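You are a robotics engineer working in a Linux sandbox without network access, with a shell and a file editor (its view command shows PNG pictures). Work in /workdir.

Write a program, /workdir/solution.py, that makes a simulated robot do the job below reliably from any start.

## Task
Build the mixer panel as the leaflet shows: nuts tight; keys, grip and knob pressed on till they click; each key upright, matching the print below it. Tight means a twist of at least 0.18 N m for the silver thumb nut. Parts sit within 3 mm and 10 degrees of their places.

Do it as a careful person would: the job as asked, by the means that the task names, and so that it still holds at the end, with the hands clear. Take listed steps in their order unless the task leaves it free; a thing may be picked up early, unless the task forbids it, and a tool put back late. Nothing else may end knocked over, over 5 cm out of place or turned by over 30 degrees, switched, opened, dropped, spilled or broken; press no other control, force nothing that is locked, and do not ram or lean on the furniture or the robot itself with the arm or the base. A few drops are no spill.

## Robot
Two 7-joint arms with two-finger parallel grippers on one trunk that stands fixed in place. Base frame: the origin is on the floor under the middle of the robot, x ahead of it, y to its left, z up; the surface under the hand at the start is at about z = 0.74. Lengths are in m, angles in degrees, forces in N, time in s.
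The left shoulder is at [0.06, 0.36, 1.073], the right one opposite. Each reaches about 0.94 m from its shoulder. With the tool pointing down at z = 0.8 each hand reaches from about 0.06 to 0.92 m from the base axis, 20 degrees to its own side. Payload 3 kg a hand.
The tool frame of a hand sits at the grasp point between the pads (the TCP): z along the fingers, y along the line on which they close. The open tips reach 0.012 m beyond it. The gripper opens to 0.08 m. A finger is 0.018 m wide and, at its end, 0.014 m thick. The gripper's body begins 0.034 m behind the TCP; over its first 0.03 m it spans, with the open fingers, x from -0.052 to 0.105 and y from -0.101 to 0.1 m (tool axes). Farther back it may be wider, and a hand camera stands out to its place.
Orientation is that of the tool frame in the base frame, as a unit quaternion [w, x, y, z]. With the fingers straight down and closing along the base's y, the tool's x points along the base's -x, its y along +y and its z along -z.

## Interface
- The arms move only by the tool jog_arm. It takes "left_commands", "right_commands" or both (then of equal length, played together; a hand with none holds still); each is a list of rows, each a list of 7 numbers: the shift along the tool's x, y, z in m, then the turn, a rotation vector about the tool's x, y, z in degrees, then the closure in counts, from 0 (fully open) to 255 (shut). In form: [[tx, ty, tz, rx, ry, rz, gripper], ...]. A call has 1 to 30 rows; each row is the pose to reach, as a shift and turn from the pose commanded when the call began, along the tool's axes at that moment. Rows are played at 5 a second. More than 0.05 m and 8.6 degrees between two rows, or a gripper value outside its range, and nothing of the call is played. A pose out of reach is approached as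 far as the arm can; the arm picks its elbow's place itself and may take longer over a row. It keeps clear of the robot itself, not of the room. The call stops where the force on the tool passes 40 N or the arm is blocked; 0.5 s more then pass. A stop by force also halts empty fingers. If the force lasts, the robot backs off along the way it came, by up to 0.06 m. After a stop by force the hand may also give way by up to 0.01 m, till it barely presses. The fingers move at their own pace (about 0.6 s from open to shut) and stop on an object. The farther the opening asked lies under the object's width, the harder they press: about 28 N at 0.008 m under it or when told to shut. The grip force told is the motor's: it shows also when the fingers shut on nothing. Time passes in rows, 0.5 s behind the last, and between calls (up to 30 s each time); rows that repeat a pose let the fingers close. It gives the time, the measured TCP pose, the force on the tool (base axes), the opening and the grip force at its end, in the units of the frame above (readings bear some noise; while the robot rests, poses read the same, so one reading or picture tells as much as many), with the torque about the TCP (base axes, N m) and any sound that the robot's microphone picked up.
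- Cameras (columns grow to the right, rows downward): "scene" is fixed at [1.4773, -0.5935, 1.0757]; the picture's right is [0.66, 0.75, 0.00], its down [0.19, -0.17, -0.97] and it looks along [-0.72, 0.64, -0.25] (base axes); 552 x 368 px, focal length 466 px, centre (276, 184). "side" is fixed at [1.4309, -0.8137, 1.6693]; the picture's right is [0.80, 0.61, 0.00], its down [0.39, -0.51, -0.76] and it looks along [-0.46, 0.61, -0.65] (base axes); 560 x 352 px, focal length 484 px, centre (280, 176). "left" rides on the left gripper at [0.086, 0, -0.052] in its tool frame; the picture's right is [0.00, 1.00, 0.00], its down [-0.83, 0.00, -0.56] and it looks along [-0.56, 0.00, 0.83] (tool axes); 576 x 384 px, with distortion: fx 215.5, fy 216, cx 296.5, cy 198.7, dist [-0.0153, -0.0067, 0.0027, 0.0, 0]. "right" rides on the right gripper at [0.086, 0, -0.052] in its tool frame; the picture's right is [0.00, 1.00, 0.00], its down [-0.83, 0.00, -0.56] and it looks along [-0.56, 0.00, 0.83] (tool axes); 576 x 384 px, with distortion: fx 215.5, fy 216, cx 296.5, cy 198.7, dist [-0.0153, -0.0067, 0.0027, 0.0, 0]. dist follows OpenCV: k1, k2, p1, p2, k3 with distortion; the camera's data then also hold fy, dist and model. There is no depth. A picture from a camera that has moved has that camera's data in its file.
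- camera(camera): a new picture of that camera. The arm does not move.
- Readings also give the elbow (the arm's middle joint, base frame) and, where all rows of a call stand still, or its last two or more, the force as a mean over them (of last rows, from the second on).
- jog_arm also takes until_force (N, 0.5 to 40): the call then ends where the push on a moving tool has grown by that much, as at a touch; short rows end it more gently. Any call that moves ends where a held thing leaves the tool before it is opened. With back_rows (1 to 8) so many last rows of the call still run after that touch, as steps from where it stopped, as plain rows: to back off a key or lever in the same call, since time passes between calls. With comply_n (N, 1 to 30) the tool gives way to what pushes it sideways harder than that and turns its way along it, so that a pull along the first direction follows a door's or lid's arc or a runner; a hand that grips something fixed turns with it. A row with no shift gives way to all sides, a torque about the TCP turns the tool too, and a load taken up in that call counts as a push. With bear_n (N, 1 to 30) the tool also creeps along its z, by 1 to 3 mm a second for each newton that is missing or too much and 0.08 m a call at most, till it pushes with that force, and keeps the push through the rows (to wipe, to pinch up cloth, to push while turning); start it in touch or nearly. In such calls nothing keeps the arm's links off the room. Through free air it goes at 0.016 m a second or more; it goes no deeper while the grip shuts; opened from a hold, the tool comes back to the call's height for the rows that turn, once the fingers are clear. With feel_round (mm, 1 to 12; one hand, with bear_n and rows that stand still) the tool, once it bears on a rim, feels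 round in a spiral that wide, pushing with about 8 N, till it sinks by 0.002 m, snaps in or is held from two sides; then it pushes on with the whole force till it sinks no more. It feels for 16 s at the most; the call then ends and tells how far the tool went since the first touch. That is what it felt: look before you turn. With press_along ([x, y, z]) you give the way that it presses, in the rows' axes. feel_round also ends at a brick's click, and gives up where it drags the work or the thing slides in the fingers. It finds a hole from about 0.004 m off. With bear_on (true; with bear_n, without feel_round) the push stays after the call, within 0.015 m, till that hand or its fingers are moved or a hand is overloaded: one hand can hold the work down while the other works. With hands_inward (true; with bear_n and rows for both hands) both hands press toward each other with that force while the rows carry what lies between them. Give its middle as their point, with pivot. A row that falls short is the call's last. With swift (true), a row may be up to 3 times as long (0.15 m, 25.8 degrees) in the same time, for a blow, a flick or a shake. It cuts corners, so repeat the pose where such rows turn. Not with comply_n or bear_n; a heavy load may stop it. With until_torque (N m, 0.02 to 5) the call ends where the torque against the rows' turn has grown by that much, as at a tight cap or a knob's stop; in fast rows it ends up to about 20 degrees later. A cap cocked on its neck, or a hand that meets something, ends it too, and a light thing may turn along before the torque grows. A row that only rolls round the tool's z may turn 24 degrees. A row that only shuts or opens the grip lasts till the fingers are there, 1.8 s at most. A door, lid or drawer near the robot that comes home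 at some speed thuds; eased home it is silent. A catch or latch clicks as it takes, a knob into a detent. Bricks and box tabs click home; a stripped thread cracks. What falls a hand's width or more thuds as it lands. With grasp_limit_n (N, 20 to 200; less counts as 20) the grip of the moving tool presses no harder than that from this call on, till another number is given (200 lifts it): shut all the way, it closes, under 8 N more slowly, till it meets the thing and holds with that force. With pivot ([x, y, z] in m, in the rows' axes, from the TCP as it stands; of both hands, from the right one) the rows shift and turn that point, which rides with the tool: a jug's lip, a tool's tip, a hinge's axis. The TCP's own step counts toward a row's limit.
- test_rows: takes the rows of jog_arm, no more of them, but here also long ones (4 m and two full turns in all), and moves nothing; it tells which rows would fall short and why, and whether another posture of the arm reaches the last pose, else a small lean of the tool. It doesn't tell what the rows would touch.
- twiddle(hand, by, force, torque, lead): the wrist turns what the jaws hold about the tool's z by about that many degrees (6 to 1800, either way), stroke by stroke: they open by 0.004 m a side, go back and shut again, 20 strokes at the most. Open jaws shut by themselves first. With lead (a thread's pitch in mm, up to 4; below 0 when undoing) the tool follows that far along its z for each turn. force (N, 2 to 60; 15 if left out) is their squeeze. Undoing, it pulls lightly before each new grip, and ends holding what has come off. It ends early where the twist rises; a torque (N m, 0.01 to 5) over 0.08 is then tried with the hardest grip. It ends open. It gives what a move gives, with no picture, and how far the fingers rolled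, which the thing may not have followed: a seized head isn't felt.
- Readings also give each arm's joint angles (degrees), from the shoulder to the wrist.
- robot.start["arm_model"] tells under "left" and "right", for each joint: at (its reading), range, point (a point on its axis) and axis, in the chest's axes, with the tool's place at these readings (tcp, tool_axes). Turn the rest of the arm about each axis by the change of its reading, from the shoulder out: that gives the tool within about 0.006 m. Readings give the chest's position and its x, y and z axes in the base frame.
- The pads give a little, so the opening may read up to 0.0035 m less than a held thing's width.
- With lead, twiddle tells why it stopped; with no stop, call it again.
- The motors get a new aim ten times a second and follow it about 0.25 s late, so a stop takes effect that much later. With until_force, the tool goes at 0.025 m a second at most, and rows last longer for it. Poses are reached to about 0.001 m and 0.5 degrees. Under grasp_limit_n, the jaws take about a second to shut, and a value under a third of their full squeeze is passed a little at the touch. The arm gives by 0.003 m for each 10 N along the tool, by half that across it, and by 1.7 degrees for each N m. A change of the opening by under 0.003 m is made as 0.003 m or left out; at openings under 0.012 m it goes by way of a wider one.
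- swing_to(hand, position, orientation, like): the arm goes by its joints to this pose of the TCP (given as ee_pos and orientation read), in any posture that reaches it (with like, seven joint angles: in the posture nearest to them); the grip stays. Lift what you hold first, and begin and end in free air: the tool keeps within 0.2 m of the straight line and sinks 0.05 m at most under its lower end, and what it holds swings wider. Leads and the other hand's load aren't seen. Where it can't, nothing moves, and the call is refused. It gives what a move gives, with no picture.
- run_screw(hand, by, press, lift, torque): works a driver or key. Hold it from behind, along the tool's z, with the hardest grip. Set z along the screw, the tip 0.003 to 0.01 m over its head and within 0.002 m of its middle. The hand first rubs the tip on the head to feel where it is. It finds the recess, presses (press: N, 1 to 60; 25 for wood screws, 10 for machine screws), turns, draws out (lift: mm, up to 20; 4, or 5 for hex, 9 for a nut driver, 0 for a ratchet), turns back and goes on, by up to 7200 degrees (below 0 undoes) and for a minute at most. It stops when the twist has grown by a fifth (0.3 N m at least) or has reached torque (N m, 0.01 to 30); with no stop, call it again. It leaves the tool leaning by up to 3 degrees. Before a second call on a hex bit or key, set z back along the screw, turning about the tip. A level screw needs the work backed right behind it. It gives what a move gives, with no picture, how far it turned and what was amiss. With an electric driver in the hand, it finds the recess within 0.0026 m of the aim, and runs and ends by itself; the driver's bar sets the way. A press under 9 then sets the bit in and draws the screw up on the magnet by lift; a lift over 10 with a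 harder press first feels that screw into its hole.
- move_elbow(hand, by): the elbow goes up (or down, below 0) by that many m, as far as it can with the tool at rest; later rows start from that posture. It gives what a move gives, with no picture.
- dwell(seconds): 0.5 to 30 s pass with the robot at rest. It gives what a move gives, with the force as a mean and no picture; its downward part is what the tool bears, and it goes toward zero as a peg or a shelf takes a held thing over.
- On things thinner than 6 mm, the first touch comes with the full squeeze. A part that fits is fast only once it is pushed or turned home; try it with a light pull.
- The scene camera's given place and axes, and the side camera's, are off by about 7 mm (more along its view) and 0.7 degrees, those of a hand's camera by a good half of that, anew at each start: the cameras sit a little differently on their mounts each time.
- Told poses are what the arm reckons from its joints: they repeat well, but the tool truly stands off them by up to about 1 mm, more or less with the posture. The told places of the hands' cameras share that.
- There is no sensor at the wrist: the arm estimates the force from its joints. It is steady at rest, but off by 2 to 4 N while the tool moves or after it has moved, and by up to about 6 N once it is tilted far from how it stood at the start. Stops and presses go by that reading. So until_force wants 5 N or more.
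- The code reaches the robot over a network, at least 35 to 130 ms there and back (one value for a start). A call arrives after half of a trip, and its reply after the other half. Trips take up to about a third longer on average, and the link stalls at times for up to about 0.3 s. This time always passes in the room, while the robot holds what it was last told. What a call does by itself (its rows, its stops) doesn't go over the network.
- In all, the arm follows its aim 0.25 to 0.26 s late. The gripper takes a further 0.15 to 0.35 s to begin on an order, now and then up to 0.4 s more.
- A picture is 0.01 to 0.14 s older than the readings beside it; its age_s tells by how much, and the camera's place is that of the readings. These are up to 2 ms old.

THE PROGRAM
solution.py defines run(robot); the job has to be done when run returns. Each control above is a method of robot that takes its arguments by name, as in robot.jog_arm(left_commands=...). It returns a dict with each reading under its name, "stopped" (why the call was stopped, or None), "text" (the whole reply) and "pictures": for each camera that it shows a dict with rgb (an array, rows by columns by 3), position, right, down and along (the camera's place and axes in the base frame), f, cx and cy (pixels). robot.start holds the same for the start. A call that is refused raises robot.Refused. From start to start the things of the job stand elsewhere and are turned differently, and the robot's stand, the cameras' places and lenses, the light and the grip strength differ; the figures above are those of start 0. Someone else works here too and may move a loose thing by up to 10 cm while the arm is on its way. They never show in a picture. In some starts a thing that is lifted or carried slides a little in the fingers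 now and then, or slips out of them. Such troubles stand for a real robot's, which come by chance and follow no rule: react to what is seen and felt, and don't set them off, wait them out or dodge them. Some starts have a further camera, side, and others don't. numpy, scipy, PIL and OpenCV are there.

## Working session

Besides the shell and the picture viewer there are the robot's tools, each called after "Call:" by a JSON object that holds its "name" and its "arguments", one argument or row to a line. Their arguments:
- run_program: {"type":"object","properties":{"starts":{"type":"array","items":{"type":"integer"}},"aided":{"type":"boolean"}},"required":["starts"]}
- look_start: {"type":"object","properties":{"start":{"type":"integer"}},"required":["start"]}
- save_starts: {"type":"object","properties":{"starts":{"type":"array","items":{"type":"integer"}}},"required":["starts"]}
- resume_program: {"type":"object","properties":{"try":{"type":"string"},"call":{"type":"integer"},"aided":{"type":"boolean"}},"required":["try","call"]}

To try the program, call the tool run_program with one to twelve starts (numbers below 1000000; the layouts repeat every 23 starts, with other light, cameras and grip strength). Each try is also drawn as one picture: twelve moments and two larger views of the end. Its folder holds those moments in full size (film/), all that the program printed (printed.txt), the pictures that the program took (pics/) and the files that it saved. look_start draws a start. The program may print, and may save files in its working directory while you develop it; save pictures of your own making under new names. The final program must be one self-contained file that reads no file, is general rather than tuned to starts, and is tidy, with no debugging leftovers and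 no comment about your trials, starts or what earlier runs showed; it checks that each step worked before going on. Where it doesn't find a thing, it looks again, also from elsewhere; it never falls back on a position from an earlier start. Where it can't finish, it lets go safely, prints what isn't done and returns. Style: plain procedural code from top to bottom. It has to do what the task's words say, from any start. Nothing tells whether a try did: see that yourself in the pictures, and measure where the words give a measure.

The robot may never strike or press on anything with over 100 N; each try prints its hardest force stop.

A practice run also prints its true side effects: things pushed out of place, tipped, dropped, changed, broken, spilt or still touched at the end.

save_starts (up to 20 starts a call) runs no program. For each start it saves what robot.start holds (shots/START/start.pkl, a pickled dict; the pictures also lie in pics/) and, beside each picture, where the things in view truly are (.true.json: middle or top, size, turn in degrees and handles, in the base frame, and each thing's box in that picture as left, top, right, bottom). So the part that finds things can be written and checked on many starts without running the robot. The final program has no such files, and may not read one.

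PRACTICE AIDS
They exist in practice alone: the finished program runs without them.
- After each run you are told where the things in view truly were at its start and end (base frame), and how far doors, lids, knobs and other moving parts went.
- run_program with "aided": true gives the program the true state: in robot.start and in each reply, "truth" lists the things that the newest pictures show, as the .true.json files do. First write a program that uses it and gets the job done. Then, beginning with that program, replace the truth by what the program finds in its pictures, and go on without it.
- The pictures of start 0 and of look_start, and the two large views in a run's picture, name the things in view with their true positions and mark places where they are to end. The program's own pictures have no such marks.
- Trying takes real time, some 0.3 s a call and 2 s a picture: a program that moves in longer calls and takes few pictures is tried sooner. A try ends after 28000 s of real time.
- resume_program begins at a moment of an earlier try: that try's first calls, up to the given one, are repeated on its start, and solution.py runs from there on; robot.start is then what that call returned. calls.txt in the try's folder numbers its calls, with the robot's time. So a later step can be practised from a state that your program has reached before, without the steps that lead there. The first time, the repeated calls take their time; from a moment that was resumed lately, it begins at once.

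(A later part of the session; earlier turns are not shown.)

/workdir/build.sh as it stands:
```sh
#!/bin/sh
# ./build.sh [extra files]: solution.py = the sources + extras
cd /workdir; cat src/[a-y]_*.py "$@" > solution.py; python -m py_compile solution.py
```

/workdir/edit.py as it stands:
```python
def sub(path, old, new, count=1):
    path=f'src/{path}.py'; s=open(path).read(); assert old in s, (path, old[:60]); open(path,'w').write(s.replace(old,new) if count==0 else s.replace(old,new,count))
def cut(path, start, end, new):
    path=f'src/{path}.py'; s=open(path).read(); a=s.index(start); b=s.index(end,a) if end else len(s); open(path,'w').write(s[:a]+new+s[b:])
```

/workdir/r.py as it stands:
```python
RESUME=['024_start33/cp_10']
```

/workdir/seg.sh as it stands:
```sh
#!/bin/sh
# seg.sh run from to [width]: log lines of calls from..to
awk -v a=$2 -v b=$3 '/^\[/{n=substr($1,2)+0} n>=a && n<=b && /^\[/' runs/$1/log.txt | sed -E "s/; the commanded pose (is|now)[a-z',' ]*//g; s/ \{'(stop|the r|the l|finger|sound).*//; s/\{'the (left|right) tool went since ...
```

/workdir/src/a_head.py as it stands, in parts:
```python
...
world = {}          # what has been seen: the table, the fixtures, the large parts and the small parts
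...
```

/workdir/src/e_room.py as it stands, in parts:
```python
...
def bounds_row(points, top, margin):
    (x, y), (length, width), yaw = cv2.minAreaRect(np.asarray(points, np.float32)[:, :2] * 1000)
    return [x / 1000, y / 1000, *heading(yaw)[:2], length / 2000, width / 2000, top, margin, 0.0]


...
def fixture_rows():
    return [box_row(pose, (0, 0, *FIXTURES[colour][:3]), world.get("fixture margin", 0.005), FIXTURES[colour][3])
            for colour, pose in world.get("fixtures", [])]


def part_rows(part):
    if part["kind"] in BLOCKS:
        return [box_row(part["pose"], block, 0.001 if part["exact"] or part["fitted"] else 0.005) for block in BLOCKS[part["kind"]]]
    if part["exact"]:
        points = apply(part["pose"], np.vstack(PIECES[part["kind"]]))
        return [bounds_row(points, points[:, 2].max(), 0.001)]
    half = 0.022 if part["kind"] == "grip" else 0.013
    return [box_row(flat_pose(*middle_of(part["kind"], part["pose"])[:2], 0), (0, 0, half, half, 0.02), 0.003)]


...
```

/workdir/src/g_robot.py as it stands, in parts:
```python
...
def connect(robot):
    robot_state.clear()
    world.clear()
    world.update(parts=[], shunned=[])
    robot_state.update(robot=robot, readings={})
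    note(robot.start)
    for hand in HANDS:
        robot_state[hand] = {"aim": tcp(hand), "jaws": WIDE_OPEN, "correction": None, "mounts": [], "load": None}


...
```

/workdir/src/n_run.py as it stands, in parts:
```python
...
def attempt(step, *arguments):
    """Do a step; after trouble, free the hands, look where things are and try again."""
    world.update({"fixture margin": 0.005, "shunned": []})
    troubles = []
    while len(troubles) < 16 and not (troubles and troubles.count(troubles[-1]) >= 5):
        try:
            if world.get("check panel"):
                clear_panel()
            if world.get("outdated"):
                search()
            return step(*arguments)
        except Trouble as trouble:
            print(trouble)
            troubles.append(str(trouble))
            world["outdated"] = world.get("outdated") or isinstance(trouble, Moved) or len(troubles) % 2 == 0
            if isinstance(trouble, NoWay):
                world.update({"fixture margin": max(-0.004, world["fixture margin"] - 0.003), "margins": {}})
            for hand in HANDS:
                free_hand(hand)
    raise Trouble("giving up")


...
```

```bash
cd /workdir && cat > e.py <<'E'
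from edit import *
sub('e_room','''        return [bounds_row(points, points[:, 2].max(), 0.001)]''','''        return [bounds_row(points, points[:, 2].max(), 0.001 * (world["fixture margin"] > 0))]''')
sub('e_room','world.get("fixture margin", 0.005)','world["fixture margin"]')
sub('g_robot','world.update(parts=[], shunned=[])','world.update({"parts": [], "shunned": [], "fixture margin": 0.005})')
E
python3 e.py; ./build.sh src/z_dev.py r.py; for x in "024_start42 362 376" "024_start28 526 540" "024_start28 92 101" "024_start43 381 390"; do echo == $x; ./seg.sh $x 230 | cut -c1-230; done
```

```text
== 024_start42 362 376
[362 1289s] right 18 press_on/bring_over/travel  [491.9, -225.4, 800.8] F [0.9, -0.3, -1.5] o 0.0177 29.5  
[363 1293s] camera right press_on/bring_over/look
[363 1293s] >> measure_panel [488.3, -260.6, 740.0] y163.2 t0.0 0.0s
[364 1293s] right 2 press_on/bring_over/slide  [492.7, -224.6, 800.9] F [0.0, -1.6, -1.7] o 0.0177 29.2  
[365 1294s] right 2 bring_over/settle/slide  [493.5, -223.8, 801.7] F [0.1, -1.7, -2.8] o 0.0177 28.7  
[366 1295s] right 2 bring_over/settle/slide  [492.9, -223.2, 801.7] F [0.5, -1.7, -1.2] o 0.0177 28.8  
[367 1296s] right 9 press_on/lower {'until_force': 8} [492.5, -223.6, 787.0] F [-0.6, -0.4, -0.4] o 0.0177 28.7 STOP r8: touch
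[367 1298s] >> lower 0.9 4.3s
[368 1298s] right 8 press_on/bear_down {'bear_n': 28, } [492.6, -224.1, 786.3] F [-8.8, -4.1, 27.5] o 0.0177 29.0  
[369 1301s] right 2 press_on/ease_sideways/slide  [492.7, -224.1, 786.2] F [-5.6, -4.0, 26.8] o 0.0177 29.0  
[370 1302s] right 8 press_on/bear_down {'bear_n': 28, } [492.8, -224.1, 786.2] F [-5.6, -4.8, 29.6] o 0.0177 29.5  
[371 1304s] right 2 press_on/ease_sideways/slide  [492.8, -224.2, 786.2] F [-6.4, -4.7, 30.0] o 0.0177 29.0  
[372 1305s] right 8 press_on/bear_down {'bear_n': 30, } [492.9, -224.3, 786.0] F [-4.8, -2.4, 28.6] o 0.0177 28.8  
[373 1307s] right 8 press_on/bear_down {'bear_n': 30, } [492.9, -224.3, 786.0] F [-4.2, -3.7, 30.8] o 0.0177 29.0  
[373 1309s] TROUBLE the green 4 does not click press_on
[374 1309s] right 8 free_hand/slide  [491.2, -224.3, 804.3] F [1.3, -1.0, -1.5] o 0.0177 29.7  
[375 1311s] right 18 g/put_down/travel  [519.7, -14.5, 782.1] F [0.2, -1.0, -0.9] o 0.0177 29.3  
[376 1316s] right 9 put_down/lower {'until_force': 8} [519.5, -14.9, 757.7] F [0.2, -1.7, 3.1] o 0.0177 29.1  
[376 1318s] >> lower -0.4 3.0s
== 024_start28 526 540
[526 1668s] left 23 press_on/bring_over/travel  [697.5, 261.3, 801.7] F [1.4, -1.9, -1.1] o 0.0174 33.9  
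[527 1673s] camera left press_on/bring_over/look
[527 1673s] >> measure_panel [699.1, 171.4, 740.0] y-85.7 t0.0 0.0s
[528 1673s] left 2 press_on/bring_over/slide  [697.4, 261.3, 801.6] F [1.3, -1.3, -1.4] o 0.0174 34.2  
[529 1674s] left 9 press_on/lower {'until_force': 8} [697.9, 261.2, 787.3] F [0.7, -0.5, 0.2] o 0.0174 34.0 STOP r8: touch
[529 1676s] >> lower 1.1 4.6s
[530 1676s] left 8 press_on/bear_down {'bear_n': 28, } [697.9, 261.1, 787.0] F [-12.9, 0.2, 27.9] o 0.0174 34.0  
[531 1678s] left 2 press_on/ease_sideways/slide  [697.8, 261.0, 786.9] F [-10.7, 0.6, 27.5] o 0.0174 34.1  
[532 1679s] left 8 press_on/bear_down {'bear_n': 28, } [697.8, 261.0, 786.9] F [-11.4, 0.6, 29.0] o 0.0174 34.0  
[533 1682s] left 2 press_on/ease_sideways/slide  [697.8, 260.9, 786.8] F [-8.9, 1.1, 28.5] o 0.0174 33.9  
[534 1682s] left 8 press_on/bear_down {'bear_n': 30, } [697.7, 260.9, 786.8] F [-8.3, 0.1, 30.0] o 0.0174 33.8  
[535 1685s] left 2 press_on/ease_sideways/slide  [697.7, 260.9, 786.8] F [-5.6, 0.0, 29.2] o 0.0174 34.2  
[536 1686s] left 8 press_on/bear_down {'bear_n': 30, } [697.4, 260.9, 786.4] F [-5.6, 0.0, 29.3] o 0.0174 34.0  
[536 1688s] TROUBLE the red 1 does not click press_on
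[537 1688s] left 8 free_hand/slide  [695.1, 261.7, 800.3] F [1.3, -0.2, -1.2] o 0.0174 33.8  
[538 1690s] left 22 g/put_down/travel  [696.0, -34.4, 784.2] F [1.9, -0.6, 0.2] o 0.0174 34.1  
[539 1695s] left 9 put_down/lower {'until_force': 8} [695.6, -34.3, 758.2] F [2.0, -0.2, 1.0] o 0.0174 34.0  
[539 1697s] >> lower 0.0 2.7s
[540 1697s] left 3 put_down/let_go/set_jaws  [695.6, -34.3, 758.2] F [1.8, -0.1, -0.1] o 0.0275 0.0  
== 024_start28 92 101
[92 177s] left 3 side_look/look_from/travel  [701.9, 190.4, 795.6] F [1.2, -1.1, -1.1] o 0.0795 0.1  
[93 184s] camera left examine/side_look/look_from/look
[93 184s] >> measure_small ('nut', '[693.0, 190.3, 740.0] y4.7 t0.0') 0.6s
[93 184s] >> examine ('nut', 0, '[693.0, 190.3, 740.0] y4.7 t0.0') 29.1s
[94 184s] left 4 inspect/look_from/travel  [761.3, 165.2, 821.0] F [0.3, -1.0, 0.2] o 0.0795 0.1  
[95 187s] camera left take/inspect/look_from/look
[95 187s] >> measure_small ('nut', '[693.3, 190.5, 740.0] y-0.5 t0.0') 0.1s
[96 187s] left 4 g/take/travel  [692.9, 190.6, 789.5] F [1.4, -0.1, 0.3] o 0.0455 0.0  
[97 188s] left 8 g/take/slide {'until_force': 14} [693.0, 190.7, 759.3] F [1.9, -0.1, 0.5] o 0.0455 0.0  
[98 190s] left 3 g/take/set_jaws  [693.0, 190.7, 759.3] F [2.0, -0.1, 0.4] o 0.0136 0.0  
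[99 192s] left 3 g/take/set_jaws  [693.0, 190.7, 759.3] F [1.9, -0.1, 0.4] o 0.0455 0.1  
[99 194s] TROUBLE the nut is not between the fingers place_chassis/bring_chassis/clear_out/set_aside/carry_to_table/take
[100 194s] left 6 free_hand/slide  [693.1, 190.8, 798.8] F [0.2, -0.9, -0.6] o 0.0455 0.1  
[101 196s] left 11 search/overview/travel  [741.6, 219.5, 1120.0] F [0.2, 0.2, 0.3] o 0.0795 0.1  
== 024_start43 381 390
[381 1332s] camera left take/inspect_panel/look_from/look
[381 1332s] >> measure_panel [721.5, 116.8, 740.0] y-103.9 t0.0 0.0s
[382 1332s] left 16 look_from/travel/travel  [502.0, 502.0, 1099.5] F [0.6, -0.2, 0.7] o 0.0796 0.1  
[383 1336s] right 15 inspect/look_from/travel  [582.7, -194.0, 811.8] F [1.2, 0.3, 1.7] o 0.08 0.1  
[384 1340s] camera right take/inspect/look_from/look
[384 1340s] >> measure_small ('red 3', '[575.4, -156.6, 740.0] y-104.4 t0.0') 0.2s
[385 1340s] right 7 g/take/travel  [576.5, -156.8, 787.8] F [1.3, -0.7, 0.7] o 0.0382 0.0  
[386 1342s] swing_to right 0 g/take/travel {'position': [0.5750702184149872, -0.15769314339783447, 0.787889763100686], 'orientation': [-0.05877269677170248, 0.7862903668451181, 0.6103777934446843, 0.0757111510304099], 'like': [21.
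[387 1343s] right 8 g/take/slide {'until_force': 14} [575.8, -158.3, 767.8] F [0.0, -0.1, 2.1] o 0.0382 0.0 STOP r8: touch
[387 1345s] TROUBLE something is in the way at the red 3 press_on/bring_over/plan_small/set_aside/carry_to_table/take
[388 1345s] right 6 free_hand/slide  [576.5, -158.2, 807.5] F [0.2, -0.3, -2.3] o 0.0382 0.2  
[389 1347s] right 14 search/overview/travel  [741.7, -220.8, 1118.8] F [-0.3, 0.5, -0.4] o 0.0796 0.0  
[390 1351s] camera right g/search/overview/look
```

Call:
{"name": "resume_program", "arguments": {
  "try": "024_start33",
  "call": 345
}}

```text
start 33: the program ran to its end; ended at 1935 s after 320 calls; force stops 0; side effects: none; picture: runs/026_start33/film.png
truly, at the start (base frame, m): panel chassis middle [0.715, 0.16, 0.76], turned 90.0 degrees; circuit board middle [0.785, -0.166, 0.763], turned -2.0 degrees; face plate middle [0.828, 0.533, 0.752], turned -114.0 degrees; silver thumb nut middle [0.596, 0.366, 0.748], turned 108.0 degrees; silver thumb nut middle [0.539, 0.116, 0.748], turned 37.0 degrees; silver thumb nut middle [0.647, 0.4, 0.748], turned -115.0 degrees; silver thumb nut middle [0.597, 0.494, 0.748], turned -92.0 degrees; red key cap middle [0.889, 0.057, 0.748], turned -29.0 degrees; red key cap middle [0.584, 0.11, 0.748], turned -159.0 degrees; red key cap middle [0.468, -0.139, 0.748], turned -13.0 degrees; red key cap middle [0.572, 0.259, 0.748], turned -43.0 degrees; green key cap middle [0.846, 0.139, 0.748], turned 50.0 degrees; green key cap middle [0.59, 0.026, 0.748], turned -11.0 degrees; green key cap middle [0.584, -0.1, 0.748], turned 159.0 degrees; green key cap middle [0.613, -0.053, 0.748], turned -11.0 degrees; white key cap middle [0.688, -0.047, 0.748], turned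 3.0 degrees
truly, at the end (base frame, m): panel chassis middle [0.692, 0.181, 0.76], turned 95.0 degrees; circuit board middle [0.693, 0.181, 0.781], turned 95.0 degrees; face plate middle [0.693, 0.181, 0.778], turned 95.0 degrees; silver thumb nut middle [0.762, 0.059, 0.777], turned 72.0 degrees; silver thumb nut middle [0.622, 0.303, 0.777], turned -93.0 degrees; silver thumb nut middle [0.646, 0.048, 0.777], turned -149.0 degrees; silver thumb nut middle [0.738, 0.314, 0.777], turned -134.0 degrees; red key cap middle [0.698, 0.091, 0.775], turned 96.0 degrees; red key cap middle [0.694, 0.123, 0.775], turned 95.0 degrees; red key cap middle [0.691, 0.154, 0.775], turned 96.0 degrees; red key cap middle [0.688, 0.186, 0.775], turned 96.0 degrees; green key cap middle [0.737, 0.095, 0.775], turned 96.0 degrees; green key cap middle [0.734, 0.126, 0.775], turned 94.0 degrees; green key cap middle [0.731, 0.158, 0.775], turned 96.0 degrees; green key cap middle [0.728, 0.19, 0.775], turned 95.0 degrees; white key cap middle [0.68, 0.27, 0.775], turned 96.0 degrees
no hand can bring the red 1 to its place
no hand can bring the red 1 to its place
steps 20 calls 665
```

```bash
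cd /workdir && grep -c LEANT runs/026_start33/log.txt; ./seg.sh 026_start33 362 378 200 | cut -c1-200; cat > t42.py <<'E'
from t12 import *
E
sed -n 1,30p t12.py; ./seg.sh 024_start28 80 93 200 | cut -c1-160
```

```text
1
[362 1341s] camera left take/inspect/look_from/look
[362 1341s] >> measure_small ('red 1', '[888.5, 55.0, 740.0] y-29.3 t0.0') 0.2s
[363 1341s] left 4 g/take/travel  [870.5, 62.9, 790.2] F [-0.8, 0.5, 1.9] o 0.0399 0.0  
[364 1343s] swing_to left 0 g/take/travel {'position': [0.8705415577036029, 0.06223306454187068, 0.789685661446562], 'orientation': [0.05841035959550273, 0.9339120659230048, -0.1797686021275654, 0.303
[365 1344s] left 8 g/take/slide {'until_force': 14} [870.8, 62.0, 759.9] F [-0.8, 1.6, 1.5] o 0.0399 0.0  
[366 1346s] left 3 g/take/set_jaws  [870.8, 62.1, 759.8] F [-0.8, 1.5, 1.5] o 0.0168 36.8  
[367 1348s] left 5 g/take/slide  [870.5, 62.0, 789.3] F [-0.2, 2.2, 1.4] o 0.0168 37.4  
[367 1349s] >> take ('red 1', 'left', 36, (26.8), [-0.2, -0.0, -0.0, -2.4, -3.7, 1.6]) 19.7s
[368 1349s] left 30 g/put_down/travel  [792.6, 300.1, 828.7] F [-2.0, 0.9, 1.0] o 0.0168 36.9 
[368 1349s] LEANT [27.7, 68.7, -44.6, 57.2, 42.2, 80.2, -10.4] [0.3659, 0.264, 1.133] [-0.101, -0.004, 0.995, 0.0]
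[369 1356s] left 22 g/put_down/travel  [782.6, 404.5, 784.8] F [-0.4, 2.7, 3.3] o 0.0168 37.0  
[370 1361s] move_elbow left 0 g/put_down/travel {'by': 0.0337814043771274} [782.2, 404.4, 784.7] F [1.3, 1.9, 1.5] o 0.0168 37.1  
[371 1363s] left 9 put_down/lower {'until_force': 8} [782.3, 403.8, 759.7] F [-0.5, 0.9, 2.5] o 0.0168 37.0  
[371 1365s] >> lower -0.1 2.6s
[372 1365s] left 3 put_down/let_go/set_jaws  [782.3, 403.8, 759.7] F [-0.6, 0.9, 2.0] o 0.0297 0.1  
[373 1367s] left 4 put_down/let_go/slide  [781.9, 404.0, 794.1] F [1.7, 1.6, 2.1] o 0.0297 0.2  
[373 1368s] >> put_down ('red 1', '[784.8, 384.9, 740.0] y-89.9 t0.0') 20.5s
[374 1368s] left 4 examine/look_from/travel  [775.1, 440.8, 797.0] F [0.0, 0.0, -2.0] o 0.0798 0.1  
[375 1370s] camera left g/examine/look_from/look
[375 1370s] >> measure_small ('red 1', '[784.9, 383.7, 740.0] y-83.4 t0.0') 0.2s
[375 1370s] >> examine ('red 1', 0, '[784.9, 383.7, 740.0] y-83.4 t0.0') 3.2s
[376 1370s] left 4 inspect/look_from/travel  [772.4, 455.2, 820.6] F [-2.1, 1.1, -1.1] o 0.0798 0.0  
[377 1373s] move_elbow left 0 inspect/look_from/travel {'by': 0.02014406197160179} [772.3, 456.0, 820.1] F [-1.2, -0.9, 0.1] o 0.0798 0.1  
[378 1374s] camera left take/inspect/look_from/look
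[378 1374s] >> measure_small ('red 1', '[784.8, 383.8, 740.0] y-83.4 t0.0') 0.2s
from t5 import *
import re
def shots(run):
    out=[]
    for l in open(f'runs/{run}/log.txt'):
        m=re.match(r'\[(\d+) \d+s\] SHOT (\w+) (\[.*\])',l)
        if m: out.append((int(m[1]),m[2],np.array(eval(m[3]))/1000))
    return out
def crop(v,p,r=42,s=1.8,im=None):
    u=project(v,p); M=np.array([[s,0,s*(r-u[0])],[0,s,s*(r-u[1])]]); return cv2.warpAffine(v['rgb'] if im is None else im,M,(int(2*r*s),)*2,flags=cv2.INTER_CUBIC)
if __name__=='__main__':
    ims=[]
    for run in ('019_start4','019_start14','019_start10'):
        load(f'runs/{run}/cp_2.pkl')
        for n,k,p in shots(run):
            im=crop(shot(run,n),p); cv2.putText(im,f'{run[9:]}:{n}',(2,12),0,.4,(255,255,0)); ims.append(im)
    print(len(ims)); show(ims,12)
[80 152s] left 3 g/take/travel  [592.2, 139.7, 788.1] F [1.2, 0.2, 0.9] o 0.0383 0.0  
[81 154s] left 8 g/take/slide {'until_force': 14} [592.6, 139.4, 757.6] F [0.4, -0.6, 0.0] o 0.0383 0.2  
[82 156s] left 3 g/take/set_jaws  [592.6, 139.5, 757.6] F [0.4, -0.7, 0.1] o 0.0174 34.3  
[83 158s] left 5 g/take/slide  [591.7, 139.4, 788.1] F [1.1, -0.5, 0.1] o 0.0174 34.3  
[83 160s] >> take ('green 2', 'left', 11, (2.9), [0.2, 0.1, 0.3, 1.0, -2.2, -4.8]) 15.0s
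[84 160s] left 28 g/put_down/travel  [633.5, 430.3, 781.7] F [1.0, -1.8, -0.5] o 0.0174 33.9  
[85 166s] move_elbow left 0 g/put_down/travel {'by': 0.016571666569670684} [633.7, 430.0, 782.1] F [1.1, -1.2, -0.1] o 0.0174 33.5  
[86 167s] swing_to left 0 g/put_down/travel {'position': [0.6336556498583451, 0.4299314914514287, 0.7826000000000001], 'orientation': [0.09477366723534582, -0.0
[87 168s] left 9 put_down/lower {'until_force': 8} [633.8, 430.0, 757.6] F [1.5, -0.7, 1.1] o 0.0174 33.7  
[87 171s] >> lower 0.0 3.1s
[88 171s] left 3 put_down/let_go/set_jaws  [633.4, 429.8, 757.1] F [0.9, -0.9, 0.1] o 0.0275 0.0  
[89 172s] left 4 put_down/let_go/slide  [633.2, 429.5, 792.3] F [1.8, -1.1, 0.3] o 0.0275 0.0  
[89 174s] >> put_down ('green 2', '[635.1, 430.1, 740.0] y0.1 t0.0') 18.5s
[90 174s] left 9 examine/look_from/travel  [760.8, 187.2, 820.9] F [0.3, -1.0, 0.2] o 0.0795 0.1  
[91 177s] camera left g/examine/look_from/look
[92 177s] left 3 side_look/look_from/travel  [701.9, 190.4, 795.6] F [1.2, -1.1, -1.1] o 0.0795 0.1  
[93 184s] camera left examine/side_look/look_from/look
[93 184s] >> measure_small ('nut', '[693.0, 190.3, 740.0] y4.7 t0.0') 0.6s
[93 184s] >> examine ('nut', 0, '[693.0, 190.3, 740.0] y4.7 t0.0') 29.1s
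```

```bash
cd /workdir; mkdir -p bak; cp -r src bak/src_0635; wc -l src/*.py; cat build.sh; grep -B1 LEANT runs/026_start33/log.txt | cut -c1-400
```

```text
   103 src/a_head.py
   111 src/b_camera.py
   267 src/c_large.py
   216 src/d_small.py
   125 src/e_room.py
   169 src/f_arm.py
   185 src/g_robot.py
   192 src/h_survey.py
   194 src/i_inspect.py
   207 src/j_carry.py
   479 src/k_shift.py
    55 src/l_fit.py
   198 src/m_small.py
   111 src/n_run.py
    22 src/survey_test.py
    77 src/z_dev.py
  2711 total
#!/bin/sh
# ./build.sh [extra files]: solution.py = the sources + extras
cd /workdir; cat src/[a-y]_*.py "$@" > solution.py; python -m py_compile solution.py
[368 1349s] jog_arm left 30 g/put_down/travel  [792.6, 300.1, 828.7] F [-2.0, 0.9, 1.0] o 0.0168 36.9  {'the left upper arm leant on something, up to 8 N': ''}
[368 1349s] LEANT [27.7, 68.7, -44.6, 57.2, 42.2, 80.2, -10.4] [0.3659, 0.264, 1.133] [-0.101, -0.004, 0.995, 0.0]
```

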